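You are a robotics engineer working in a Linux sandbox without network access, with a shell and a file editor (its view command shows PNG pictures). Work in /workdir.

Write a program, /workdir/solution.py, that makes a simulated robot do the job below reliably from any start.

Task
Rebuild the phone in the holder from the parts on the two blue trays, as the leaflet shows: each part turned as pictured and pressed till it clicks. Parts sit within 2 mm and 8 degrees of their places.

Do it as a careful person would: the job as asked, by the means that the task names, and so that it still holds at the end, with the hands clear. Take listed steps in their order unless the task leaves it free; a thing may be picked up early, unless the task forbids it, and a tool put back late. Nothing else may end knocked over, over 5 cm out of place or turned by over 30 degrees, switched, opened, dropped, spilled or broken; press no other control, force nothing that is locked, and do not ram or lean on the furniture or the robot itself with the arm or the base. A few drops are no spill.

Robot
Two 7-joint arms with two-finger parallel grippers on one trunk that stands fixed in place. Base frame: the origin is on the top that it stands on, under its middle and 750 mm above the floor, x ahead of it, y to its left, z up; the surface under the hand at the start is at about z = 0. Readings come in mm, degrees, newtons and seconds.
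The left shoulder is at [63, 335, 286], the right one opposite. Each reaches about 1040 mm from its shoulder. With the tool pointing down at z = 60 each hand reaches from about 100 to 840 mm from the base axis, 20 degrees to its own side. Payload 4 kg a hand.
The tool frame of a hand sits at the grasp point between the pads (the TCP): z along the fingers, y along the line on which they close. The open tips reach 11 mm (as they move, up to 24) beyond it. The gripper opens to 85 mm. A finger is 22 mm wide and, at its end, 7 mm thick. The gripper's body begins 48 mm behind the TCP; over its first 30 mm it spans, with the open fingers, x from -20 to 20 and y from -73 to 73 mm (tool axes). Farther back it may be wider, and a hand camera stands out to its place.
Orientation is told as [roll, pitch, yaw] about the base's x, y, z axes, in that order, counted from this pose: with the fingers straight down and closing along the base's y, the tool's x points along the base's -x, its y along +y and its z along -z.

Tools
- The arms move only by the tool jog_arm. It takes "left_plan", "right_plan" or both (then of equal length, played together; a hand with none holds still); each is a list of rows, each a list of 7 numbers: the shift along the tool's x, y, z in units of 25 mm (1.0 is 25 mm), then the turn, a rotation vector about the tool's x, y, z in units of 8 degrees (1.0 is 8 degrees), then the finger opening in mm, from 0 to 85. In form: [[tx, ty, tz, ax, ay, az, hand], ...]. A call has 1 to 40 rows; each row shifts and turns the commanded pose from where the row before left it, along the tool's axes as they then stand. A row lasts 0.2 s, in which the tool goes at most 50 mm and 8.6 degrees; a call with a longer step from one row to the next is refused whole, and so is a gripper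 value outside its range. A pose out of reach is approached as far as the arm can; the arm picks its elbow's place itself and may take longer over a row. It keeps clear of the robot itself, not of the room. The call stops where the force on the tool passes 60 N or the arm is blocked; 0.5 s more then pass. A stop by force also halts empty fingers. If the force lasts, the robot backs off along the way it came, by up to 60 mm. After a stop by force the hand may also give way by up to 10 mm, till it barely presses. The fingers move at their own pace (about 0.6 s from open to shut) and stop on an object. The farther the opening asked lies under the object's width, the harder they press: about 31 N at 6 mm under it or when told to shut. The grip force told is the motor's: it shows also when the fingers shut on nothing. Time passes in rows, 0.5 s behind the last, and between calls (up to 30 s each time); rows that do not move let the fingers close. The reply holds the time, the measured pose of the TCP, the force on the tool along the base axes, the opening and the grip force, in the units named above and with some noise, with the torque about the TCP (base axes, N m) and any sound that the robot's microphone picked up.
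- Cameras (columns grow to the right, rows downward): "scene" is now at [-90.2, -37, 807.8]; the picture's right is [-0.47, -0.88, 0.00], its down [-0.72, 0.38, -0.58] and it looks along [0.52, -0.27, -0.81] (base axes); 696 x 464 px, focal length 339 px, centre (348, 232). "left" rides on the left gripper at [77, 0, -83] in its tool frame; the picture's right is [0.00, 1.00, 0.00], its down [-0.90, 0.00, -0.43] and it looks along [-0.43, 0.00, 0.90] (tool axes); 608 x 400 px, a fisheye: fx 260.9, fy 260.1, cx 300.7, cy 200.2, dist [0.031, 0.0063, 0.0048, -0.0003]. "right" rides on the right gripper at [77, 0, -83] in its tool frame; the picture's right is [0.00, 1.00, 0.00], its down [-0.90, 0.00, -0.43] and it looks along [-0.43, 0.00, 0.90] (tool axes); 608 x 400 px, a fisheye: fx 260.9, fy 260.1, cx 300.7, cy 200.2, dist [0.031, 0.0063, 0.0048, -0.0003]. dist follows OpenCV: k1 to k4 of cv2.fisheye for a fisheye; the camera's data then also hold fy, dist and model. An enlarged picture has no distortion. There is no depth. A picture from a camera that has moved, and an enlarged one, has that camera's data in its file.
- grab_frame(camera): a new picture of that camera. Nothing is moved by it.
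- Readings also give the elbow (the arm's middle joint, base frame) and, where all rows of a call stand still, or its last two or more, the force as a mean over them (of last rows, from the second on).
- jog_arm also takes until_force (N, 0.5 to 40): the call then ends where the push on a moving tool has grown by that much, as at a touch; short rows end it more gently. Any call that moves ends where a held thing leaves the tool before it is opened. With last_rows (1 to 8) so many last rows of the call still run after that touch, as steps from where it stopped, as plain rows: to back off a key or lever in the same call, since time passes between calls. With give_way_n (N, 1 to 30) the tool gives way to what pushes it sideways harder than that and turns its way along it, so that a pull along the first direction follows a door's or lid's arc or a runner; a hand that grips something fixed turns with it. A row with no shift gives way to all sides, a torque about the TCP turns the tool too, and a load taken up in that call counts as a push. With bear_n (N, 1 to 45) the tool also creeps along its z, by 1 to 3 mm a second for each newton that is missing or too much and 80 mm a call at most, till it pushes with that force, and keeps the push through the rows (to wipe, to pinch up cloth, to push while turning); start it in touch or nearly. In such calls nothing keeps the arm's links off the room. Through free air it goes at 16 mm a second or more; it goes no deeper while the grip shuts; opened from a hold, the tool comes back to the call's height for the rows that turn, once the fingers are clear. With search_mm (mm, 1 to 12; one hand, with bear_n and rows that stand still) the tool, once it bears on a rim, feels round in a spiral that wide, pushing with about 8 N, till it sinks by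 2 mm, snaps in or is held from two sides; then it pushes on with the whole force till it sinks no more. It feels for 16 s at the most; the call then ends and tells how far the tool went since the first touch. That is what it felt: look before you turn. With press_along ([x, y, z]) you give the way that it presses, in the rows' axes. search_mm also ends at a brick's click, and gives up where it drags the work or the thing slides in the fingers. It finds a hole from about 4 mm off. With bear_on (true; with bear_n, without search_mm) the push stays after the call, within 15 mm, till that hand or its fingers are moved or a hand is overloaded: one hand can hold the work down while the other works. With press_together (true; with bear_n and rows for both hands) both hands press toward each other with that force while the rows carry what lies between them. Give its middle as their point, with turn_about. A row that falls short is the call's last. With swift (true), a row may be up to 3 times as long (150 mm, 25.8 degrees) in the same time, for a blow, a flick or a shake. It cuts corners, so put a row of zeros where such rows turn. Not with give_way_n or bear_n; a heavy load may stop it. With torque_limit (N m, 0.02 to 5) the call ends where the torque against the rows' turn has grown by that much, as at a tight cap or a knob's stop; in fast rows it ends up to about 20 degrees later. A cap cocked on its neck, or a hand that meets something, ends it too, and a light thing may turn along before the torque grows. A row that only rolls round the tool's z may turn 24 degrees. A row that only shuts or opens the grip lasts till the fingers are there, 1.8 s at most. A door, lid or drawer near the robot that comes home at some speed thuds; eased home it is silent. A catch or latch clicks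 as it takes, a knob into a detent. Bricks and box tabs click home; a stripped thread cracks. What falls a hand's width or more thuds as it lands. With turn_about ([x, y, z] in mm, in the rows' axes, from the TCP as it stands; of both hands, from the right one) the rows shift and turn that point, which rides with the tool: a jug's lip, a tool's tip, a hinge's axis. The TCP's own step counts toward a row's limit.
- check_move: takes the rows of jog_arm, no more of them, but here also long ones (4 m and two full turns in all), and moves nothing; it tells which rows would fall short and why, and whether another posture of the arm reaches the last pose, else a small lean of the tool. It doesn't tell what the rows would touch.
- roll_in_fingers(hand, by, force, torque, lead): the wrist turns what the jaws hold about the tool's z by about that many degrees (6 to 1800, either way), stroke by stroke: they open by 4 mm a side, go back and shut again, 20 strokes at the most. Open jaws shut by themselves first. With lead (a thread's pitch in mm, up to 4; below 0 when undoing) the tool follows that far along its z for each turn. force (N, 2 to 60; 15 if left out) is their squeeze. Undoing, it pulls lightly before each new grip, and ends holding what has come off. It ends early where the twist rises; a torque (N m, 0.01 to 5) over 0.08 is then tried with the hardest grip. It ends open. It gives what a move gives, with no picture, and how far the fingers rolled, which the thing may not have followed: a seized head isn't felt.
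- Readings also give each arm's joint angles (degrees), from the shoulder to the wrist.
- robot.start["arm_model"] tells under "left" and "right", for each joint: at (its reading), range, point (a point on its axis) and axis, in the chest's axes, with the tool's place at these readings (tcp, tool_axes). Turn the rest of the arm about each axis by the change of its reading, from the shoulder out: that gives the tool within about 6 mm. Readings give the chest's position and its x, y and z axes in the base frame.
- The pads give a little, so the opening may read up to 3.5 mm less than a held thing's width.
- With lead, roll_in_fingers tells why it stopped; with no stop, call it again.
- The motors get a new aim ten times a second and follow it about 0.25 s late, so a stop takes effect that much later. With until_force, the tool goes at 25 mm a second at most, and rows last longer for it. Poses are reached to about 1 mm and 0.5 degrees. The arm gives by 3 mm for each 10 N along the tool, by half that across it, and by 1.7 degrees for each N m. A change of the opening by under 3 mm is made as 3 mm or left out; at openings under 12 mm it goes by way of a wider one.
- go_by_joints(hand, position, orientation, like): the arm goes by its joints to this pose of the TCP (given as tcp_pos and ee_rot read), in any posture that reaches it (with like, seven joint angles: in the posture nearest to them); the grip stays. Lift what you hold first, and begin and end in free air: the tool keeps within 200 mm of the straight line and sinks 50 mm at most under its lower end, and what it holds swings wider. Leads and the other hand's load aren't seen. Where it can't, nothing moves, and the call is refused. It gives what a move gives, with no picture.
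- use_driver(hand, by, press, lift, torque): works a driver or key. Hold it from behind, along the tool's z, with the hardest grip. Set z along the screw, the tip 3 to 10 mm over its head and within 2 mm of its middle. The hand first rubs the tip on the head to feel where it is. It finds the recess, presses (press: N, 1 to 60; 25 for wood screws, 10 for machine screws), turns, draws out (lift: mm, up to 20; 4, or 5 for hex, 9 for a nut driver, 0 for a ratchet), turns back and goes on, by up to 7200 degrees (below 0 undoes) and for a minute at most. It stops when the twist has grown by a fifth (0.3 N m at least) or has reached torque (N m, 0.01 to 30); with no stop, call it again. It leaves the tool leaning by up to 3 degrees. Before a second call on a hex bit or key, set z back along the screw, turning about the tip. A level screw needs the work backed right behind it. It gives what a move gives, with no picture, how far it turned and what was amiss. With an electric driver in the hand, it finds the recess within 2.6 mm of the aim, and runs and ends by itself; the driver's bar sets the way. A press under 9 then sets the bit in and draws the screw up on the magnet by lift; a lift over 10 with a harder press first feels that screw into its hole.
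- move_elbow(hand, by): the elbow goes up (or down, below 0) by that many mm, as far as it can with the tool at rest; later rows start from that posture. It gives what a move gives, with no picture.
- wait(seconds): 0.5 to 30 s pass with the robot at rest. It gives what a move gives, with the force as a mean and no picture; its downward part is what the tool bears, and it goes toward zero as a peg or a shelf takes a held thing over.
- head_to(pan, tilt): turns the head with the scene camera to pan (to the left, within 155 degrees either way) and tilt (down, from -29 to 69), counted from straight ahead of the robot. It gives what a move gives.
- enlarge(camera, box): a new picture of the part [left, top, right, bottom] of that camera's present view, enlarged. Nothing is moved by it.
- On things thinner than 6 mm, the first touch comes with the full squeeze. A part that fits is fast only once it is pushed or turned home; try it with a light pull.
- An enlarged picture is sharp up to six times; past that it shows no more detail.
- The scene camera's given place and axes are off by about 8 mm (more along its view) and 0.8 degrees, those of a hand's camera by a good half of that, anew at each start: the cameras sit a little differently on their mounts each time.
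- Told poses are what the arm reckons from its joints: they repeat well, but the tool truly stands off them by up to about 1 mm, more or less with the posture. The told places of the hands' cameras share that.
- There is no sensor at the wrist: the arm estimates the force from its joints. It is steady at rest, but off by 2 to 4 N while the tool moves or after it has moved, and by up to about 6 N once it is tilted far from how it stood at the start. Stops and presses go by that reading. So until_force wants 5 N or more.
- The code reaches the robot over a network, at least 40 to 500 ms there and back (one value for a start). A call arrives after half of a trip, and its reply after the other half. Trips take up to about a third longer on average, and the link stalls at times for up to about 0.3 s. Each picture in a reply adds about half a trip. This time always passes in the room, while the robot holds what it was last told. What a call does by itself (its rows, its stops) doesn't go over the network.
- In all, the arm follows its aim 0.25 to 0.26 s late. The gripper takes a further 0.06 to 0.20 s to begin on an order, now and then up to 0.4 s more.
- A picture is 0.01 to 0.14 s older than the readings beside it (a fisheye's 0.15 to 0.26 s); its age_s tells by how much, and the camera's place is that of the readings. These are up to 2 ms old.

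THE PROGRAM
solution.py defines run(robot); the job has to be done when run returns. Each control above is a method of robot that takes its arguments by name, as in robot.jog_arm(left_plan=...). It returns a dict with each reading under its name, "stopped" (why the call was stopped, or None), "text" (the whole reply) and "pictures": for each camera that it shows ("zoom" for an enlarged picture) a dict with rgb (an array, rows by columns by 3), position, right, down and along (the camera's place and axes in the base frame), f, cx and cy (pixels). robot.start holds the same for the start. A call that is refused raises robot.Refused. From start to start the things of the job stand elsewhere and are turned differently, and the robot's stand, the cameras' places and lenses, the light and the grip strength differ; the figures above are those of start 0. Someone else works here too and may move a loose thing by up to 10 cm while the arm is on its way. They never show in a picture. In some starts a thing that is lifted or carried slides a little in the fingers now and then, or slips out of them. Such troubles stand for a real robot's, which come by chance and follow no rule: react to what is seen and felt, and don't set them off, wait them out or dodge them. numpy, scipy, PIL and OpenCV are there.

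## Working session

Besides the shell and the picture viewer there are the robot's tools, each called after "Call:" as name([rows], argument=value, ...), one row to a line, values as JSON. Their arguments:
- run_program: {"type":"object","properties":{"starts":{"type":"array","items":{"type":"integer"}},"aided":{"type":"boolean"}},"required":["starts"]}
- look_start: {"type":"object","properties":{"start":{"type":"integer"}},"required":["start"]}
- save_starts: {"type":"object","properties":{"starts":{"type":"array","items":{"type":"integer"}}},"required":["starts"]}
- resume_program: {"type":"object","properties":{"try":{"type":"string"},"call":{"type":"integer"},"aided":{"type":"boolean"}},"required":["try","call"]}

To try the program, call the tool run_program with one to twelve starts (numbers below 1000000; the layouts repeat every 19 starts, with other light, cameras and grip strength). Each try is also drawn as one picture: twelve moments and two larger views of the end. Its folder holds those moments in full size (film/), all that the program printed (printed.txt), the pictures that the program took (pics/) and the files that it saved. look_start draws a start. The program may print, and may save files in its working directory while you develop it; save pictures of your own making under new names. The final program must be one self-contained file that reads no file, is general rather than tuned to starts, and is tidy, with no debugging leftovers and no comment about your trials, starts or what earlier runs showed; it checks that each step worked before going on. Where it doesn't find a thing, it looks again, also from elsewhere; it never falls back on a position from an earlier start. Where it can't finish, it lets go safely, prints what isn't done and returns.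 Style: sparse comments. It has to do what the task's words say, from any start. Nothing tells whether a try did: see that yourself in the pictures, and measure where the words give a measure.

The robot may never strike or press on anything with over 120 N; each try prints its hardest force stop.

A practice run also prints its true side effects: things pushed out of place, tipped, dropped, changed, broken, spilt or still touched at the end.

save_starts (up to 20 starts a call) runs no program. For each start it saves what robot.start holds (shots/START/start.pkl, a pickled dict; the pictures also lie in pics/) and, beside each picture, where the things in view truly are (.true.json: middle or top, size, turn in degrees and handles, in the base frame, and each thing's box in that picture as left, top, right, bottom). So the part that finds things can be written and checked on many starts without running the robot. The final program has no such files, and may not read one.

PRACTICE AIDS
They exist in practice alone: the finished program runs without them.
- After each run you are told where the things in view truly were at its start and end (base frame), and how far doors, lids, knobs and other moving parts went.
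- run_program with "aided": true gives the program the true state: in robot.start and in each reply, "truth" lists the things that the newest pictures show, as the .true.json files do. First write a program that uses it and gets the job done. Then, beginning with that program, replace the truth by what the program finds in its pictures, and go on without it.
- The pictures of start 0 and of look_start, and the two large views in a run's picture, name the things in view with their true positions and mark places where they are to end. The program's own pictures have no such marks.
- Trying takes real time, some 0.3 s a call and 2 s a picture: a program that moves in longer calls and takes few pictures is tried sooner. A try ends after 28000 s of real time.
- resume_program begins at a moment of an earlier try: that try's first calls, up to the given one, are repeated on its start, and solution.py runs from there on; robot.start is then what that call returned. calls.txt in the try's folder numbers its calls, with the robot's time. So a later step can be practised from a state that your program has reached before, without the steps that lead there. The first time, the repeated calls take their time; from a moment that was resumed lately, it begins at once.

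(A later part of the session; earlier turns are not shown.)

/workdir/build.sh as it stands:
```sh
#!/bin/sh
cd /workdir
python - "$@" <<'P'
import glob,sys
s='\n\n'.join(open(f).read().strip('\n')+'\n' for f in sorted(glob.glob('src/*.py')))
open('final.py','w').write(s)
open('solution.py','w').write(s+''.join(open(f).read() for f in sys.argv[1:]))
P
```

```bash
cd /workdir; sed -n 1,350p src/e_job.py
```

```text
# The job

CARRY = 31.0
NEAR = 40.0
SURE = 0.62
BLUNT = 2.1
STUBBY = 0.24
LEANS = (0, *(way * lean for lean in (2, 4, 6, 9, 12, 15, 18, 21, 25, 32) for way in (1, -1)))
SLANTS = (0, *(way * lean for lean in (10, 20, 28, 38) for way in (1, -1)), 46, 55)


def underside(half, gap=0.0):
    """The hand's lowest points, counted from the middle of its tips, as the fingers shut by gap to half."""
    edge = [(x, 0) for x in np.linspace(BLUNT - PAD, PAD - BLUNT, 7)] + [(-PAD, -1.3), (PAD, -1.3)]
    tips = [(x, y, z) for x, z in edge for y in np.linspace(half + 1, half + gap + 7.2, 4)]
    rest = [*product((-PAD, PAD), (half + 1, half + gap + 7.2), (-8, -16, -24, -34)),
            *product((-6.5, 0, 6.5), (half + 13, half + gap + 19), [-6]), *product((-15, 15), [half + 27], [-34]),
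            *product((-20, 20), np.linspace(6, half + 32, 4), [-65]), *product((-38, 38), (5, 15), [-100]),
            *product([100], (5, 15, 25), [-80])]
    points = np.array([*tips, *rest])
    return np.vstack([points, points * [1, -1, 1]])


@dataclass
class Grasp:
    part: Part
    axis: int
    shift: float
    flip: int
    lean: float
    roll: float = 0.0
    direct: bool = True     # whether the part goes straight to its seat

    def __post_init__(self):
        """A leaning hand grips with the low corners of its pads."""
        part, across = self.part, np.eye(3)[1 - self.axis]
        self.width = part.size[self.axis]
        self.gap = 3.5 if self.direct else 2.5
        self.opening = self.width + 2 * self.gap
        self.axes = turn([0, 0, 90 - 90 * self.axis + self.flip]) @ DOWN @ turn([0, self.lean, 0])
        depth = max(4.5, part.rim * (part.swing == 90)) + self.width / 2 * abs(np.sin(np.radians(self.roll)))
        if self.direct:
            depth = part.rim - part.bite
        corner = np.clip(self.lean / 20, -1, 1) * (PAD - 3 if part.period else PAD - 1)
        self.tips = (pose(self.shift * across + [0, 0, part.rim], turn(self.roll * across))
                     @ pose((0, 0, -depth), self.axes) @ pose((corner, 0, 0)))
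        self.kind = part.swing, self.axis, round(self.shift / 10), round(self.lean / 14)
        self.detour = []

    def righting(self):
        """The lean at which to let go of a fallen part. A stubby one tips on by itself, a thin one has to be past upright."""
        part = self.part
        onward = self.flip == 0 if part.swing == 90 else self.lean <= 0
        stubby = part.swing == 90 or part.rim > STUBBY * part.size[1 - self.axis]
        return self.lean + (84 if stubby else 112) * (1 if onward else -1)

    def awkwardness(self):
        """What speaks against turning a fallen part over in this grasp."""
        part = self.part
        lacking = abs(self.righting() - 5) - (65 if part.swing == 90 else 48)
        endwise = part.swing == 180 and part.size.min() < part.rim / STUBBY < part.size[1 - self.axis]
        inside = -apply(inverse(self.tips), part.sole)[:, 2].min() - 27
        return 3 * max(0, lacking) + 40 * endwise + 5 * max(0, inside) + 40 * (self.lean < -30 and not part.period)

    def on(self, place, opening=None):
        return tool_at(place @ self.tips, self.width if opening is None else opening)

    def over(self, place):
        """From here the camera sees the place past the fingers."""
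        return self.on(at_height(place, max(place[2, 3], FOOT) + 43))

    def pressing(self, place, height=0.0):
        """The shut fingers' lowest edge on the part's button."""
        edge = np.clip(self.lean / 3, -1, 1) * (PAD - 2)
        return tool_at(levelled(place) @ pose((*self.part.button, height), self.axes) @ pose((edge, 0, 0)), 0)

    def underside(self, place):
        return apply(place @ self.tips, underside(self.width / 2, self.gap))

    def overlap(self, place, lift):
        """How far the part's sides get in between the flat of the pads, if the hand stays that much too high."""
        part = self.part
        edges = np.full((2, 41, 3), part.rim)
        edges[..., self.axis] = [[-self.width / 2], [self.width / 2]]
        edges[..., 1 - self.axis] = np.linspace(-1, 1, 41) * max(part.size[1 - self.axis] / 2 - part.corner, 0)
        x, _, z = apply(inverse(backed(place @ self.tips, lift)) @ place, edges).T
        return np.minimum(-z - BLUNT, PAD - np.abs(x)).max(0).min()


class Bench:
    """What is known of where things are."""

    def __init__(self):
        self.todo, self.done = parts_in_order(), []
        self.trays = [Tray(width, [part for part in self.todo if part.home[0] == index])
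                      for index, width in enumerate((190, 250))]
        self.phone = None
        self.holder = Shape([PLATE, *TABS, *CLAMPS], 1.5, ["silver"] * 3 + ["black"] * 2)
        self.frame, self.relief = Shape(FRAME), Shape(RELIEF, 30)

    def tick_off(self):
        self.done.append(self.todo.pop(0))
        seated = [s for part in self.done for s in part.slabs_at(*part.seat)]
        self.frame, self.relief = Shape(FRAME + seated), Shape(RELIEF + seated, 30)

    def seat(self, part):
        return self.phone @ pose(part.seat)

    def tray(self, part):
        return self.trays[part.home[0]]

    def at_home(self, part):
        return self.tray(part).holds(part)

    def at_seat(self, part):
        off = difference(self.seat(part), turned_like(part.place, self.seat(part), part.period))
        return (np.linalg.norm(off[:2]) < 4 and off[2] < 6 and tilt_of(part.place) < 15 and not part.swing
                and abs(np.radians(off[5])) * part.shape.radius < 2.5)

    def ground(self, points, part, margin, ceiling=np.inf):
        """The height of what lies under each point, leaving out the part and those that stand above the ceiling."""
        things = [(self.relief, levelled(self.phone, 0)), *[(tray.shape, tray.place) for tray in self.trays],
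                  *[(other.shape, other.place) for other in self.todo if other is not part and other.place[2, 3] < ceiling]]
        heights = np.zeros(len(points))
        for shape, place in things:
            local = apply(inverse(levelled(place)), points)
            if np.linalg.norm(local[:, :2], axis=1).min() < shape.radius + 5:
                heights = np.maximum(heights, place[2, 3] + shape.height(local, margin))
        return heights

    def room(self, points, part, margin):
        """How far the points can sink."""
        return (points[:, 2] - self.ground(points, part, margin)).min()

    def overlap(self, grasp, place, margin):
        return grasp.overlap(place, max(0, -self.room(grasp.underside(place), grasp.part, margin)))

    def gap(self, part, place):
        """How far the part would float over what is under it."""
        sole = apply(place, part.sole)
        return min(((sole[:, 2] - self.ground(sole, part, margin, sole[:, 2].max() + 2)).min()
                    for margin in (-1.5, 0, 1.5)), key=abs)

    def rest(self, part, place):
        """The pose as it stands on what is under it."""
        if tilt_of(place) < 2 + np.degrees(0.5 / part.shape.radius):
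            place = levelled(place)
        if np.linalg.norm((self.tray(part).home(part) - place)[:3, 3]) < 4:
            return at_height(place, FOOT)
        gap = self.gap(part, place)
        return raised(place, -gap) if abs(gap) < 2.5 else place

    def is_other(self, part, place):
        """Whether a part that is known to be there has been taken for this one."""
        others = [(other, self.seat(other)) for other in self.done]
        others += [(other, other.place) for other in self.todo if other is not part]
        return any((np.abs(difference(at, place)[:2]) < other.size / 2).all() and place[2, 3] < at[2, 3] + other.top - 2
                   and other.size.min() > 0.6 * part.size.min() for other, at in others)

    def clearings(self, part):
        """The openest spots on each side of the holder, short of the leaflet, each with how cluttered it is."""
        shares = np.tile([0, 0.4, 0.7, 1], 12)
        ring = np.repeat([turn([0, 0, angle])[0] for angle in range(0, 360, 30)], 4, 0) * shares[:, None]
        found = []
        for ahead, side in product((range(-150, -30, 20), range(-30, 100, 20)), (1, -1)):
            spots = []
            for x, y in product(ahead, range(10, 200, 25)):
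                points = self.phone[:3, 3] + [x, side * y, 0] + ring * (part.whole.radius + 18)
                heights = self.ground(points, part, 9)
                clutter = (np.abs(heights - heights[0]) > 1) | (points[:, 0] > self.phone[0, 3] + 120)
                if heights[0] <= TRAY and np.linalg.norm(points[0, :2]) > 140:
                    spots.append((400 * (clutter * (1.3 - shares)).mean() + y / 50, np.r_[points[0, :2], heights[0]]))
            found += sorted(spots, key=rank)[:3]
        return found

    def ways_out(self, part):
        """Slides to where the part lies flat and the fingers have room, the shortest first."""
        grips = [(0, 0)] if part.swing == 90 else part.grips
        grasps = [Grasp(part, *grip, flip, 28, direct=False) for grip in grips for flip in (0, 180)]
        sole = apply(part.place, part.sole)
        limit = np.maximum(sole[:, 2] + 1.2, self.ground(sole, part, 0.5))
        found = []
        for angle in range(0, 360, 15):
            for shift in np.outer(range(4, 130, 4), turn([0, 0, angle])[0]):
                goal = pose(shift) @ levelled(part.place)
                if (self.ground(sole + shift, part, -0.7) > limit).any() or abs(goal[0, 3] - self.phone[0, 3]) > 135:
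                    break
                under = self.ground(apply(goal, part.sole), part, 2)
                goal = at_height(goal, under.max())
                if np.ptp(under) < 1 and any(self.overlap(grasp, goal, 4) > 0.4 for grasp in grasps):
                    found.append(shift)
                    break
        return sorted(found, key=np.linalg.norm)


class Job:
    def __init__(self, robot, bench):
        self.robot, self.bench = robot, bench
        self.arms = [Arm(robot, "left"), Arm(robot, "right")]
        self.arm = self.grasp = None

    # Getting ready

    def prepare(self):
        holder = self.spot_holder()
        self.spread(holder)
        for arm in self.arms:
            for shift in (0, 40, 80):
                arm.go(pose((shift, 0, 0)) @ arm.lookout)
                if arm.calibrate():
                    break
            else:
                raise Trouble(f"the {arm.side} camera doesn't see its fingers")
        self.find_phone(holder)
        self.find_trays()

    def spot_holder(self):
        shape, view = self.bench.holder, View(self.robot.start["pictures"]["scene"])
        for pan in (0, -35, 35, None):
            score, place = candidates([view], shape, np.array([300.0, 0, 0]), 550, turns(range(0, 180, 5)))[0]
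            if score > 0.5 or pan is None:
                return place
            self.robot.head_to(pan=pan, tilt=60)
            view = View(self.robot.grab_frame(camera="scene")["pictures"]["scene"])

    def spread(self, holder):
        """Puts the hands to rest on both sides of the work, where their cameras overlook it."""
        for arm, other, aside in zip(self.arms, self.arms[::-1], (500, -330)):
            arm.lookout = pose((325, holder[1, 3] + aside, 330), turn([0, 0, 180]) @ DOWN)
            arm.rest, arm.front = pose((170, 0, 70)) @ arm.lookout, holder[0, 3] + 95
            other.neighbour = np.vstack([arm.chain.skeleton(arm.chain.posture(arm.rest)), MAST])
            arm.swing_to(arm.lookout)

    def find_phone(self, holder):
        for arm in self.arms[::-1]:
            view = arm.look(holder[:3, 3] + [0, 0, FLOOR], 120)
            _, place = candidates([view], self.bench.holder, holder[:3, 3], 45, turns(range(0, 180, 3)))[0]
            seen = max((fit([view], self.bench.frame, place @ pose(yaw=flip), [5, 5, 2, 0.3, 0.3, 3], 3, 3)
                        for flip in (0, 180)), key=share)
            if seen.share > 0.5:
                self.bench.phone = levelled(seen.place)
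                return
        raise Trouble("the phone's frame isn't in the holder")

    def find_trays(self):
        """Overlooks both sides of the holder; gives the pictures with their middles."""
        phone, overviews = self.bench.phone, []
        for arm in self.arms:
            arm.retire(arm.lookout)
        for arm in self.arms:
            middle = levelled(phone, 0)[:3, 3] + [-20, 200 * arm.outward, 0]
            overviews.append((arm.look(middle, 230), middle))
        for tray in self.bench.trays:
            shape = Shape(tray.laden(), 1.5)
            yaws = yaw_of(phone if tray.place is None else tray.place) + np.arange(-44, 45, 2)
            _, place, view = max(((*candidates([view], shape, middle, 150, turns(yaws))[0], view)
                                  for view, middle in overviews), key=rank)
            seen = fit([view], shape, place, [5, 5, 1, 0.3, 0.3, 3], 3, 2)
            if seen.share > 0.5:
                tray.move(seen.place)
            elif tray.place is None:
                raise Trouble("a blue tray isn't to be seen")
        return overviews

    # Finding a part

    def watch_phone(self, views, part, place):
        """Finds the phone as this posture of the arm has it: along the line of sight by eye, in height by touch."""
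        bench, screens = self.bench, [(part.shape, place, 1.0)]
        level = np.mean(self.arm.levels or bench.phone[2, 3])
        seen = fit(views, bench.frame, levelled(bench.phone, level), [3, 3, 0.01, 0.01, 0.01, 1], 3.5, 0.5, screens)
        seen = fit(views, bench.frame, seen.place, [3, 3, 3, 0.4, 0.4, 1], screens=screens)
        if seen.share < 0.35 or seen.count < 500 * len(views):
            return False
        seat = on_level(seen.place @ pose(part.seat), views[0].camera[:3, 3], level + part.seat[2])
        bench.phone = levelled(seat) @ inverse(pose(part.seat))
        return True

    def locate(self, part):
        """Looks at the part's pedestal or seat, if it should be there; tells whether it is."""
        bench, seated = self.bench, self.bench.at_seat(part)
        if not (self.plan_press(part) if seated else bench.at_home(part) and self.plan_fetch(part)):
            return False
        view = self.arm.look(apply(part.place, [0, 0, part.top]), max(55, part.shape.radius + 25))
        _, place = candidates([view], part.shape, part.place[:3, 3], 9, turns(np.arange(0, part.period or 1, 5)))[0]
        seen = fit([view], part.shape, place, part.doubt(5, 5, 1.5, 0.5, 0.5, 5), 2.5, 4)
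        seen.place = turned_like(seen.place, part.place, part.period)
        if seated:
            self.watch_phone([view], part, part.place)
            screens = [(bench.frame, bench.phone, -0.1)]
            seen = max((fit([view], part.shape, guess, part.doubt(2, 2, 1, 4, 4, 3), 1, 0, screens)
                        for guess in (seen.place, raised(bench.seat(part), PROUD))), key=share)
        level = bench.seat(part)[2, 3] + 1.2 * PROUD if seated else FOOT
        expected, part.place = part.place, levelled(on_level(seen.place, view.camera[:3, 3], level))
        if seen.share > 0.5 and (bench.at_seat(part) if seated else bench.at_home(part)):
            return True
        part.place = expected
        return False

    def survey(self, part, spot, crosswise):
        """Two views of the spot, in which the edges of all that is known count little."""
        bench, options = self.bench, []
        for arm, yaw, lean in product(self.arms, range(0, 360, 30), (0, 12, -12, 24, -24)):
            axes = turn([0, 0, yaw]) @ DOWN @ turn([0, lean, 0])
            way = [tool_at(pose(spot, axes) @ pose((-25, aside, -60)), 85) for aside in (-40, 40)]
            options.append((self.effort(arm, way[0]) + 4 * crosswise * abs(way[0][:3, 1] @ arm.aim[:3, 1]), arm, way))
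        for _, arm, way in sorted(options, key=rank):
            if self.engage(arm, way, 85):
                break
        else:
            return []
        views = [arm.look(spot, NEAR + part.shape.radius)]
        arm.go(way[1])
        views.append(arm.look(spot, NEAR + part.shape.radius))
        for tray in bench.trays:
            seen = fit(views, Shape(tray.laden(), 1.5), tray.place, [2, 2, 1, 0.2, 0.2, 0.5], 3.5)
            if seen.share > 0.5 and seen.count > 100:
                tray.move(seen.place)
        self.watch_phone(views, part, part.place)
        known = [(bench.relief.slabs, bench.phone), (bench.frame.slabs[1:2], bench.phone),
                 *((tray.laden(), tray.place) for tray in bench.trays)]
        for view, (slabs, place) in product(views, known):
            view.discount(Shape(slabs, wired=True), place)
        return views

    def inspect(self, part, spot, crosswise):
        """What may be the part round the spot: merit, aspect and pose of each find."""
        bench, spot = self.bench, np.r_[spot[:2], 12]
        views, finds = self.survey(part, spot, crosswise), []
        for part.aspect in part.aspects if views else ():
            for merit, place in recognise(views, part.aspect, spot, NEAR):
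                merit -= 0.03 * max(0, abs(bench.gap(part, place)) - (2.5 if part.swing else 5))
                merit -= 0.004 * part.size.min() * bool(part.swing)
                merit -= 0.06 * sum(aspect is part.aspect and np.linalg.norm(at - place[:3, 3]) < 3
                                    for aspect, at in part.taken_for)
                if tilt_of(place) < (45 if part.swing else 55) and not bench.is_other(part, place):
                    finds.append((merit, part.aspect, place))
            if any(merit > SURE for merit, _, _ in finds):
                break
        part.aspect = part.aspects[0]
        return finds

    def spots(self, part, last):
        """Where to look for a part that has gone astray, the likeliest places first."""
        bench = self.bench
        yield last
        overviews = self.find_trays()
        yield bench.tray(part).home(part)[:3, 3]
        hints = [found for view, middle in overviews for found in candidates(
            [view], part.shape, middle + [0, 0, TRAY], 210, turns(np.arange(0, part.period or 1, 6)), 8)]
```

```bash
cd /workdir; sed -n 351,700p src/e_job.py; cat dev.py; cat sm.py cl.sh
```

```text
        hints.sort(key=lambda hint: np.linalg.norm(hint[1][:3, 3] - last) / 1500 - hint[0])
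        hints = [place[:3, 3] for _, place in hints if not bench.is_other(part, place)]
        yield from hints[:2]
        yield from (last + 55 * turn([0, 0, angle])[0] for angle in range(0, 360, 60))
        yield from hints[2:5]
        yield from (last + 115 * turn([0, 0, angle])[0] for angle in range(0, 360, 30))

    def search(self, part):
        """Looks at spot after spot, and again where something may be it. The longer it takes, the less will do."""
        bench, last, finds = self.bench, part.place[:3, 3], []
        part.aspect, part.place = part.aspects[0], raised(part.place, 500)
        try:
            for count, spot in enumerate(self.spots(part, last)):
                new = self.inspect(part, spot, False)
                merit, _, place = max(new, key=rank, default=(0, None, None))
                if 0.3 < merit < 0.5 or merit < 0.3 and not count:
                    new += self.inspect(part, place[:3, 3] if merit > 0.3 else spot, True)
                finds += new
                merit, aspect, place = max(finds, key=rank, default=(0, None, None))
                if merit > max(0.3, 0.44 - 0.02 * count):
                    break
            else:
                raise Lost(f"the {part.name} isn't to be found")
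        finally:
            part.place = raised(part.place, -500)
        part.aspect = aspect
        part.taken_for.append((aspect, place[:3, 3]))
        part.place = turned_like(bench.rest(part, place), bench.tray(part).home(part), part.period)
        if bench.at_seat(part):
            part.place = turned_like(part.place, bench.phone, part.period)

    # Choosing a hand and a grasp

    def effort(self, arm, tool):
        return tilt_of(tool) + 4 * (arm is not self.arm) + abs(wrapped(yaw_of(tool) - yaw_of(arm.aim))) / 90

    def engage(self, arm, way, opening):
        """Brings the hand to the first pose of the way, if the arm can go all of it."""
        start = arm.chain.staging(way[0])
        posture = arm.chain.posture(start)
        if not arm.chain.allows(posture) or not arm.reaches([start] + way, posture):
            return False
        for other in self.arms:
            if other is not arm:
                other.retire(other.rest)
        self.arm = arm
        if np.linalg.norm(np.delete(difference(arm.aim, way[0]), 2)) > 25 and arm.aim[2, 3] < way[0][2, 3]:
            arm.go(at_height(arm.aim, way[0][2, 3]))
        arm.opening = min(85.0, opening)
        return arm.travel(way)

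    def nominal(self, part, place):
        """The grasps that have room in the phone, each with what speaks against it."""
        return [(4 * rank + abs(lean) / 2, Grasp(part, *grip, flip, lean), place)
                for (rank, grip), flip, lean in product(enumerate(part.grips), (0, 180), LEANS)]

    def makeshift(self, part):
        """The same for a part that lies badly. The fingers follow its slope from side to side, or close more level."""
        options = []
        for twist, (axis, shift) in product(range(0, 360, part.period or 30), part.spare_grips()):
            place = part.place @ pose(yaw=twist)
            slope = (1 - 2 * axis) * np.degrees(np.arctan2(place[2, axis], place[2, 2]))
            rolls = {0} if abs(slope) < 3 else {0, np.clip(slope / 2, -8, 8), np.clip(slope, -15, 15)}
            for flip, lean, roll in product((0, 180), SLANTS, rolls):
                grasp = Grasp(part, axis, shift, flip, lean, roll, direct=False)
                if part.swing:
                    cost = grasp.awkwardness()
                else:
                    cost = abs(yaw_of(inverse(place) @ self.goal(grasp))) / 30
                if max(lean, tilt_of(grasp.on(place))) < (60 if part.swing else 40):
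                    options.append((cost + abs(shift) / 2 + abs(lean) / 6 + abs(roll) / 2, grasp, place))
        return options

    def goal(self, grasp):
        """The seat; or the pedestal, to take the part anew from there."""
        return self.bench.seat(grasp.part) if grasp.direct else self.bench.tray(grasp.part).home(grasp.part)

    def easiest(self, options):
        options = [(cost + self.effort(arm, grasp.on(place)), arm, grasp, place)
                   for cost, grasp, place in options for arm in self.arms]
        return [option[1:] for option in sorted(options, key=rank)]

    def plan_fetch(self, part):
        """Brings a hand over the part that can take it and set it down; tells whether there is one."""
        return (self.bench.at_home(part) and self.fetch_by(self.nominal(part, part.place))
                or self.fetch_by(self.makeshift(part)))

    def fetch_by(self, options):
        sound = []
        for cost, grasp, place in options:
            for margin, risk in ((2, 0), (0.7, 15)):
                overlap = self.bench.overlap(grasp, place, margin)
                if overlap > 0.4:
                    risk += 12 * grasp.part.failures[grasp.kind] + 20 * max(0, (0.8 if grasp.direct else 1.8) - overlap)
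                    sound.append((cost + risk, grasp, place))
                    break
        for arm, grasp, place in self.easiest(sound):
            goal = self.goal(grasp)
            start, end = (grasp.on(at_height(at, CARRY)) for at in (place, goal))
            way = [grasp.over(place), grasp.on(raised(place, -3)), start]
            grasp.detour = arm.chain.between(start, end, 500, 100)[:-1]
            if not grasp.part.swing:
                way += [*grasp.detour, end, grasp.on(goal), grasp.over(goal)]
            if self.engage(arm, way, grasp.opening):
                self.grasp, grasp.part.place = grasp, place
                return True
        return False

    def plan_press(self, part):
        for arm, grasp, seat in self.easiest(self.nominal(part, self.bench.seat(part))):
            if self.engage(arm, [grasp.over(seat), grasp.pressing(seat)], grasp.opening):
                self.grasp = grasp
                return True
        raise Trouble(f"neither arm reaches the {part.name}'s place")

    # Handling a part

    def take(self, part):
        """Feels for the ground beside the part and grips it; gives its pose in the tool's frame."""
        bench, grasp, arm = self.bench, self.grasp, self.arm
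        part.failures[grasp.kind] += 1
        astride, lowest = grasp.on(part.place, arm.opening), grasp.underside(part.place)
        room = bench.room(lowest, part, 0)
        clear = apply(part.place, part.sole + [0, 0, part.top])[:, 2].max() - lowest[:, 2].min() + 4
        arm.go(backed(astride, clear + 10), backed(astride, clear))
        arm.lower(clear + max(room, 0) + 7, 6, clear + room - 4)
        stand = arm.tcp[2, 3] - astride[2, 3]
        error = stand + room if abs(stand + room) < 2.5 else 0
        lift, place = max(0.0, stand - error - 0.4), raised(part.place, error)
        if grasp.overlap(place, lift) < 0.3:
            raise Trouble(f"the fingers don't get down beside the {part.name}")
        if error and bench.at_home(part):
            arm.levels.append(error)
        arm.go(backed(grasp.on(place, arm.opening), lift + 3))
        view = arm.look(apply(place, [0, 0, part.top]), part.shape.radius + 12)
        seen = fit([view], part.shape, place, part.doubt(3, 3, 0.2, 0.5, 0.5, 3), 2.5, 3)
        sight = view.camera[:3, 3] - place[:3, 3]
        if seen.share > 0.4 and sight[2] > 0.3 * np.linalg.norm(sight):
            place = nudged(place, difference(place, on_level(seen.place, view.camera[:3, 3], place[2, 3])) * [1, 1, 1, 0, 0, 1])
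        elif grasp.direct:
            raise Trouble(f"the {part.name} isn't between the fingers")
        part.place = raised(place, -error)
        if bench.at_home(part):
            tray = bench.tray(part)
            tray.move(pose((place - tray.home(part))[:3, 3]) @ tray.place)
        arm.settle(backed(grasp.on(place), lift), (1.0, 0.4, 0.3))
        arm.grip(grasp.width - 4)
        if abs(arm.width - grasp.width) > 2 + abs(grasp.roll) / 8 or not arm.gripping:
            raise Trouble(f"the fingers missed the {part.name}")
        part.taken_for.clear()
        held = inverse(arm.tcp) @ place
        held[1, 3] = 0
        return held

    def lay(self, part, held):
        """Carries the part low over the table and lets go of it at its goal."""
        grasp, arm = self.grasp, self.arm

        def tool_for(height):
            goal = raised(self.goal(grasp), height)
            axes = goal[:3, :3] @ turn([0, 0, -yaw_of(pose(axes=grasp.axes) @ held)]) @ grasp.axes
            return pose(goal[:3, 3] - axes @ held[:3, 3], axes)

        gripped = held
        rise = CARRY - min(apply(part.place, part.sole)[:, 2].min(), CARRY - 6)
        try:
            arm.go(raised(arm.aim, rise), step=10)
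            arm.go(*grasp.detour, tool_for(CARRY + 1 - self.goal(grasp)[2, 3]), step=15)
            for _ in range(2 * grasp.direct):
                view = arm.look(apply(arm.tcp @ held, [0, 0, part.top]), max(50, part.shape.radius + 22))
                seen = fit([view], part.shape, arm.tcp @ gripped, part.doubt(0.4, 0.4, 1.2, 3, 3, 2), 3, 4)
                if seen.share < 0.3:
                    raise Trouble(f"the {part.name} isn't seen in the fingers")
                held = inverse(arm.tcp) @ seen.place
                if not self.watch_phone([view], part, seen.place):
                    raise Trouble("the phone isn't seen where it was")
                arm.go(tool_for(7.5))
            if not grasp.direct:
                arm.go(tool_for(10))
            for leeway in (0.55, 0.7, np.inf):
                if not arm.lower(16, 6):
                    raise Trouble(f"the {part.name} meets nothing at its place")
                miss = (arm.tcp @ held - self.goal(grasp))[:2, 3]
                if np.abs(miss).max() < leeway:
                    break
                arm.go(pose((*-miss / 2, 2.5)) @ arm.aim)
        finally:
            part.place = levelled(arm.tcp @ held)
        arm.grip(grasp.width + 4)
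        arm.go(raised(arm.aim, 15), step=5)
        part.place = raised(self.goal(grasp), PROUD if grasp.direct else 0)
        part.failures[grasp.kind] -= 1

    def right(self, part, held):
        """Turns a fallen part toward upright, as far as the hand can lean, and lets go of it just over open ground."""
        grasp, arm = self.grasp, self.arm
        load = apply(held, np.vstack([part.sole, part.sole + [0, 0, part.top]]))
        body = np.vstack([load, underside(grasp.width / 2, 3) + [0, 0, tip_length(grasp.width)]])
        height = CARRY + 5 + np.linalg.norm(load, axis=1).max()
        leans, options = np.clip(grasp.righting(), -58, 70) * np.array([1, 0.88, 0.76, 0.55, 0]), []
        for (cost, spot), yaw, lean in product(self.bench.clearings(part), range(0, 360, 20), leans):
            axes = turn([0, 0, yaw]) @ DOWN @ turn([0, lean, 0])
            tool = pose(spot - axes @ held[:3, 3], axes)
            tool = raised(tool, 1 - self.bench.room(apply(tool, body), part, 5))
            fall = apply(tool, load)[:, 2].min() - spot[2]
            cramped = any(np.linalg.norm((spot - each.chain.shoulder)[:2]) < 270 for each in self.arms)
            cost += abs(lean - leans[0]) + max(0, fall - 12) / 2 + 15 * cramped
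            options.append((cost, [at_height(tool, max(height, tool[2, 3] + 25)), tool]))
        try:
            arm.go(at_height(arm.aim, height), step=10)
            options.sort(key=rank)
            options[:300] = [(cost - 10 * arm.reaches(way), way) for cost, way in options[:300]]
            for _, (over, tool) in sorted(options, key=rank):
                if self.engage(arm, [over, tool], arm.opening):
                    break
            else:
                raise Trouble(f"the arm finds no room to turn the {part.name} over")
            arm.go(raised(tool, 9), step=10)
            arm.lower(9, 6)
        finally:
            part.place = levelled(arm.tcp @ held)
        arm.grip(grasp.width + 8)
        arm.opening = min(85.0, grasp.width + 40)
        arm.go(raised(arm.aim, 45), step=10)

    def free(self, part):
        """Pushes a part that can't be gripped to where it can, or draws it there if there is no room behind it."""
        bench, hand = self.bench, underside(0)
        middle, face = (apply(part.place, points + np.array([0, 0, part.rim])) for points in (0, part.sole))
        options = []
        for shift, yaw, lean in product(bench.ways_out(part), (0, 90, 180, 270), (0, 10, -10)):
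            way = shift / np.linalg.norm(shift)
            axes = turn([0, 0, bearing(way) + yaw]) @ DOWN @ turn([0, lean, 0])
            back = (middle - face) @ way
            behind = pose(middle - way * (back.max() + 3 + (7.2 if yaw % 180 else PAD)), axes)
            behind = raised(behind, -bench.room(apply(behind, hand), part, 1.5))
            above = pose(middle, axes)
            above = raised(above, face[:, 2].max() - apply(above, hand)[:, 2].min())
            ways = [("draw", 25, above, shift)] if bench.room(apply(pose(middle, axes), hand), part, 1) > 0.5 else []
            if apply(behind, hand)[:, 2].min() < face[back > back.max() - 2, 2].mean() - 1.4:
                ways.append(("push", 0, behind, shift + 4 * way))
            for (manner, cost, tips, run), arm in product(ways, self.arms):
                kind = manner, round(bearing(way) / 60)
                here = tool_at(raised(tips, 5), 0)
                cost += 30 * part.failures[kind] + np.linalg.norm(shift) / 3 + self.effort(arm, here)
                options.append((cost, arm, kind, shift, [at_height(here, 85), here, pose(run) @ here]))
        for _, arm, kind, shift, way in sorted(options, key=rank):
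            if self.engage(arm, way, 0):
                part.failures[kind] += 1
                arm.go(way[1], step=10)
                arm.lower(22, 6)
                self.slide(way[2], **({"bear_n": 8} if kind[0] == "draw" else {"until_force": 15}))
                part.place = pose(0.7 * shift) @ part.place
                return arm.go(at_height(arm.aim, 70))
        raise Lost(f"the {part.name} lies where the fingers can't get at it")

    def slide(self, there, **options):
        """Moves the hand to over there, at the height that it has."""
        arm = self.arm
        step = max(1.5, np.linalg.norm((there - arm.aim)[:2, 3]) / 20)
        if arm.play(arm.chain.between(arm.aim, at_height(there, arm.aim[2, 3]), step, 2), **options) or "bear_n" in options:
            arm.start_afresh()

    def press(self, part):
        """Presses with the shut fingers, harder each time, till it clicks."""
        arm = self.arm
        here, there = (self.grasp.pressing(place, part.top + 4) for place in (part.place, self.bench.seat(part)))
        arm.grip(0)
        arm.go(raised(here, 10), here)
        if np.abs(difference(here, there) / [1, 1, np.inf, 3, 3, 3]).max() > 0.7:
            arm.lower(14, 5)
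            arm.play([raised(arm.aim, -1.4)] * 2)
            self.slide(there, until_force=20)
        for force in (15, 24, 36):
            arm.lower(10 + force / 2, force)
            if arm.clicked:
                break
        arm.go(raised(arm.aim, 18))

    def install(self, part):
        presses = 0
        for _ in range(30):
            try:
                ready = self.locate(part)
                if not ready and self.bench.at_home(part):
                    self.find_trays()
                    ready = self.locate(part)
                if not ready:
                    self.search(part)
                if self.bench.at_seat(part) and presses < 2:
                    if not ready:
                        self.plan_press(part)
                    presses += 1
                    self.press(part)
                    if any(arm.clicked for arm in self.arms):
                        return
                elif ready and not presses or self.plan_fetch(part):
                    presses = 0
                    for arm in self.arms:
                        arm.clicked = False
                    (self.right if part.swing else self.lay)(part, self.take(part))
                elif self.bench.at_seat(part):
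                    presses = 0
                else:
                    self.free(part)
            except Trouble as trouble:
                print(f"{part.name}: {trouble}; trying again")
                self.let_go()
        raise Lost(f"the {part.name} didn't click into its place")

    def let_go(self):
        """Sets down what the hand may hold, and rises."""
        arm = self.arm
        if arm is not None and (arm.gripping or arm.aim[2, 3] < 150):
            if arm.gripping:
                arm.lower(arm.tips[2, 3] + 3, 6, arm.tips[2, 3] - 35)
            if arm.opening > 0:
                arm.grip(arm.width + 5)
            arm.rise(at_height(arm.aim, max(arm.aim[2, 3], 80)), step=10)

    def work(self):
        self.prepare()
        while self.bench.todo:
            for arm in self.arms:
                arm.clicked = False
            self.install(self.bench.todo[0])
            self.bench.tick_off()


def run(robot):
    bench = Bench()
    job = Job(robot, bench)
    try:
        job.work()
    except (Trouble, Lost, robot.Refused) as trouble:
        print(f"Stopped: {trouble}. Not fitted: {', '.join(part.name for part in bench.todo)}.")
        job.let_go()
    else:
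        print("The phone is rebuilt.")
    for arm in job.arms:
        with suppress(Trouble):
            arm.retire(arm.rest)


# ---- development hooks ----
import pickle, sys, time
np.set_printoptions(precision=2, suppress=True, linewidth=220)
_out, _print = open('log.txt', 'w'), print
def print(*a):
    _print(*a, file=_out, flush=True)
    if sys._getframe(1).f_code.co_name in ('install', 'run', 'work') and not str(a[0]).startswith(('==', 'mounts', '{')) and 'on purpose' not in str(a[0]): _print(str(a[0]).replace('arm was stopped ', '')[:70], *a[1:])
LOG = {'views': [], 'fits': []}
STATE = {'part': '', 'job': None, 'n': 0, 'max': 12, 'drop': None}
def _who():
    f = sys._getframe(2)
    while f.f_code.co_name.startswith('<'): f = f.f_back
    return f.f_code.co_name
def _truth(arm):
    for t in arm.reply.get('truth') or []: STATE.setdefault('truth', {})[t['name']] = t
_look, _fit, _play, _install, _run = Arm.look, fit, Arm.play, Job.install, run
def look(self, point, reach):
    v = _look(self, point, reach); v.index = len(LOG['views'])
    LOG['views'].append(dict(tag=STATE['part'] + ' ' + _who(), side=self.side, tcp=self.tcp, width=self.width, camera=v.camera, focal=v.focal, centre=v.centre, point=point, reach=reach, jpg=cv2.imencode('.png', v.rgb)[1]))
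    return v
def fit(views, shape, guess, doubt, reach=0.0, swing=0.0, screens=(), **kw):
    s = _fit(views, shape, guess, doubt, reach, swing, screens, **kw); who = _who(); i = getattr(views[0], 'index', -1)
    if who == 'fitted': return s
    if who != 'calibrate' and not (who == 'watch_phone' and reach):
        LOG['fits'].append(dict(who=who, view=i, shape=(shape.slabs, shape.frame), slabs=shape.slabs, guess=guess, doubt=doubt, reach=reach, swing=swing, screens=[(a.slabs, b, c) for a, b, c in (*views[0].screens, *screens)], place=s.place, share=s.share))
        if who in ('recognise', 'find_trays', 'find_phone'): print(f'   v{i} {who} at {s.place[:3,3]} yaw {yaw_of(s.place):.1f} tilt {tilt_of(s.place):.1f} share {s.share:.2f}')
        else: print(f'   v{i} {who} d {difference(guess, s.place)} z {s.place[2,3]:.2f} share {s.share:.2f} n {s.count}')
    return s
_recognise = recognise
def recognise(views, aspect, spot, reach):
    out = _recognise(views, aspect, spot, reach); i = views[0].index
    for q, place in out[:2]:
        LOG['fits'].append(dict(who='recognise', view=i, swing=aspect.swing, shape=(aspect.whole.slabs, aspect.whole.frame), slabs=aspect.whole.slabs, screens=[], place=place, share=q))
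    return out
def play(self, poses, **o):
    f = sys._getframe(1); who = f.f_code.co_name; who2 = f.f_back.f_code.co_name
    if STATE['drop'] is not None and who2 == 'lay' and who == 'go' and f.f_locals['step'] == 15:
        k = max(1, int(len(poses) * STATE['drop'])); STATE['drop'] = None
        _play(self, poses[:k]); op = self.opening; self.opening = op + 9; _play(self, poses[k:k + 2] or poses[-1:]); self.opening = op; _play(self, [self.sent] * 2)
        print('DROPPED at', self.tips[:3, 3]); return 'dropped on purpose'
    st = _play(self, poses, **o); r = self.reply
    if who2 == 'right' and who == 'grip': STATE['turned'] = np.degrees(np.arccos((self.tcp @ f.f_back.f_locals['held'])[2, 2]))
    extra = [l for l in r['text'].split('\n') if not l.startswith(('time', 'left', 'right', 'chest', 'head', 'truth')) and 'as much as was asked' not in l]
    if who != 'go' or extra or st:
        print(f"{r['time']:.0f} {self.side[0]} {who2}.{who} tips {self.tips[:3,3]} F {self.reading('wrist_force')} w {self.width} {self.reading('gripper_force')} {'STOP' if st else ''} {str(extra or '')[:300]}")
    return st
def _wrap(name, after):
    old = getattr(Job, name)
    def new(self, *a):
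        t = time.process_time(); out = old(self, *a); after(self, out, time.process_time() - t, *a); return out
    setattr(Job, name, new)
def _p(place): return f'{place[:3, 3]} yaw {yaw_of(place):.1f} tilt {tilt_of(place):.1f}'
def _planned(self, ok, t, part):
    g = self.grasp
    key = ok and (self.arm.side, g.axis, int(g.shift), g.lean, round(g.roll), g.direct, part.name)
    if key != STATE.get('key'): print('  grasp', key, f'ov {self.bench.overlap(g, part.place, 0.7):.2f}' if ok else '', self.arm.reading('joint angles').round(), f'{t:.1f}s')
    STATE['key'] = key
def _located(self, ok, t, part):
    d = difference(self.bench.seat(part), part.place)
    if np.hypot(*d[:2]) < 15: print('  OFF', ok, d[[0, 1, 5]], 'level', round(self.bench.phone[2, 3], 2))
    elif not ok: print('  not located', _p(part.place))
def _inspected(self, finds, t, part, spot, cross):
    print('  INSPECT', spot[:2], f'v{len(LOG["views"]) - 2}', ' | '.join(f'{q:.2f} s{a.swing} {pl[:3, 3].round()} t{tilt_of(pl):.0f}' for q, a, pl in sorted(finds, key=rank, reverse=True)[:3]), f'{t:.1f}s')
    tr = (self.robot.grab_frame(camera=self.arm.side).get('truth') or []) if 'truth' in self.robot.start else []
    for t in tr:
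        if t['name'] == part.name: print('    truth', t['centre'], t.get('yaw'), t.get('tilt'))
_wrap('search', lambda self, out, t, part: print('  FOUND', f's{part.swing}', _p(part.place)))
_wrap('right', lambda self, out, t, part, held: print('  RIGHTED', f'({STATE["turned"]:.0f})', part.place[:3, 3], self.arm.reading('joint angles').round(), f'{t:.1f}s'))
_wrap('plan_fetch', _planned); _wrap('plan_press', _planned); _wrap('locate', _located); _wrap('inspect', _inspected)
_wrap('free', lambda self, out, t, part: print('  FREED to', _p(part.place), [k for k in part.failures if k[0] in ('push', 'draw') and part.failures[k]]))
def _count(name):
    old = getattr(Job, name)
    def new(self, *a):
        print(name.upper()); STATE['n'] += 1
        if STATE['n'] > STATE['max']: raise SystemError('dev stop')
        return old(self, *a)
    setattr(Job, name, new)
_count('search')
def install(self, part):
    STATE['part'], STATE['job'] = part.name, self; b = self.bench; STATE['n'] = 0
    if not b.done: print('mounts', [a.mount[:3, 3] for a in self.arms], 'phone', _p(b.phone), 'trays', [_p(t.place) for t in b.trays])
    print('==', part.name)
    if 'drops' in STATE: STATE['drop'] = STATE['drops'](part)
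    _install(self, part)
    STATE.setdefault('times', []).append(round(self.arm.reply['time']))
Arm.look, Arm.play, Job.install = look, play, install
def run(robot):
    try: _run(robot)
    except SystemError as e: print(e)
    finally:
        pickle.dump(LOG, open('log.pkl', 'wb')); print('times', STATE.get('times'))
import sys,glob,re
for run in sys.argv[1].split(','):
    txt=open(glob.glob(f'runs/{run}*')[0]+'/log.txt').read()
    for sec in txt.split('\n== ')[1:]:
        name=sec.split('\n')[0]
        if len(sys.argv)>2 and not any(name.startswith(a) for a in sys.argv[2:]): continue
        out=[]; last=None
        for l in sec.split('\n')[1:]:
            l=re.sub(r' +',' ',l.strip()).replace('[ ','[').replace(' ]',']')
            if l.startswith('INSPECT'):
                m=re.search(r'(v\d+) (\S+) (s\d+)',l); out.append(' '.join(m.groups()) if m else 'nothing'); continue
            l=re.sub(r'(\d+\.\d*)',lambda m:str(round(float(m.group(1)))),l)
            if l.startswith('FOUND'): out.append('F'+l.split(' ',2)[2].replace(' yaw ',' y').replace(' tilt ',' t'))
            elif l.startswith('truth'):
                if l!=last: out.append('T'+l[5:].replace(',',''))
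                last=l
            elif l.startswith('grasp') and out: out.append('g'+re.sub(r", '[a-z ]*'\).*",')',l[5:]).replace(' ','').replace("'",'').replace('True','D').replace('False','').split('[')[0].replace('right','r').replace('left','l'))
            elif l.startswith('FREED'): out.append('FREE'+l[8:].split(' yaw')[0]+''.join(re.findall('push|draw',l)[-1:]))
            elif l.startswith('RIGHTED'): out.append('RIGHT'+''.join(re.findall(r'\((-?\d+)\)',l)[:1]))
            elif 'trying again' in l and 'purpose' not in l: out.append('!'+l.split(': ',1)[1][4:].replace("arm didn't arrive (stopped in ",'').split(';')[0][:60])
            elif l.startswith('HOME'): out.append('HOME')
            elif l.startswith(('LOST','STOP')): out.append(l[:50])
            elif 'heard' in l and 'snap' in l: out.append('SNAP')
            elif 'heard' in l: out.append(l.split('heard')[1][:20])
        if len(out)>1: print(f'{run[-2:]} {name}:',' | '.join(out)[:1700])
#!/bin/sh
# cl.sh RUN FROM [TO]: compact log between parts
f=$(ls runs/$1*/log.txt 2>/dev/null || ls runs/$1*/printed.txt)
awk -v a="== $2" -v b="== ${3:-zzz}" 'index($0,a)==1{p=1} index($0,b)==1{p=0} p' $f | grep -v '^$' | grep -v 'press.grip' | grep -v 'n 0$' | awk '!(/recognise/ && $NF<0.40)' | sed -E 's/ +/ /g; s/\[ /[/g; s/ \]/]/g; s/watch_phone/ph/; s/watch_surroundings/sur/; s/recognise at/rec/; s/ share / s/; s/; the commanded pose is now the measured one//g; s/ F \[[^]]*\]//' | cut -c1-140
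```

```bash
cd /workdir; ./build.sh dev.py; python -c "import ast;ast.parse(open('solution.py').read())"
```

```text
(no output)
```

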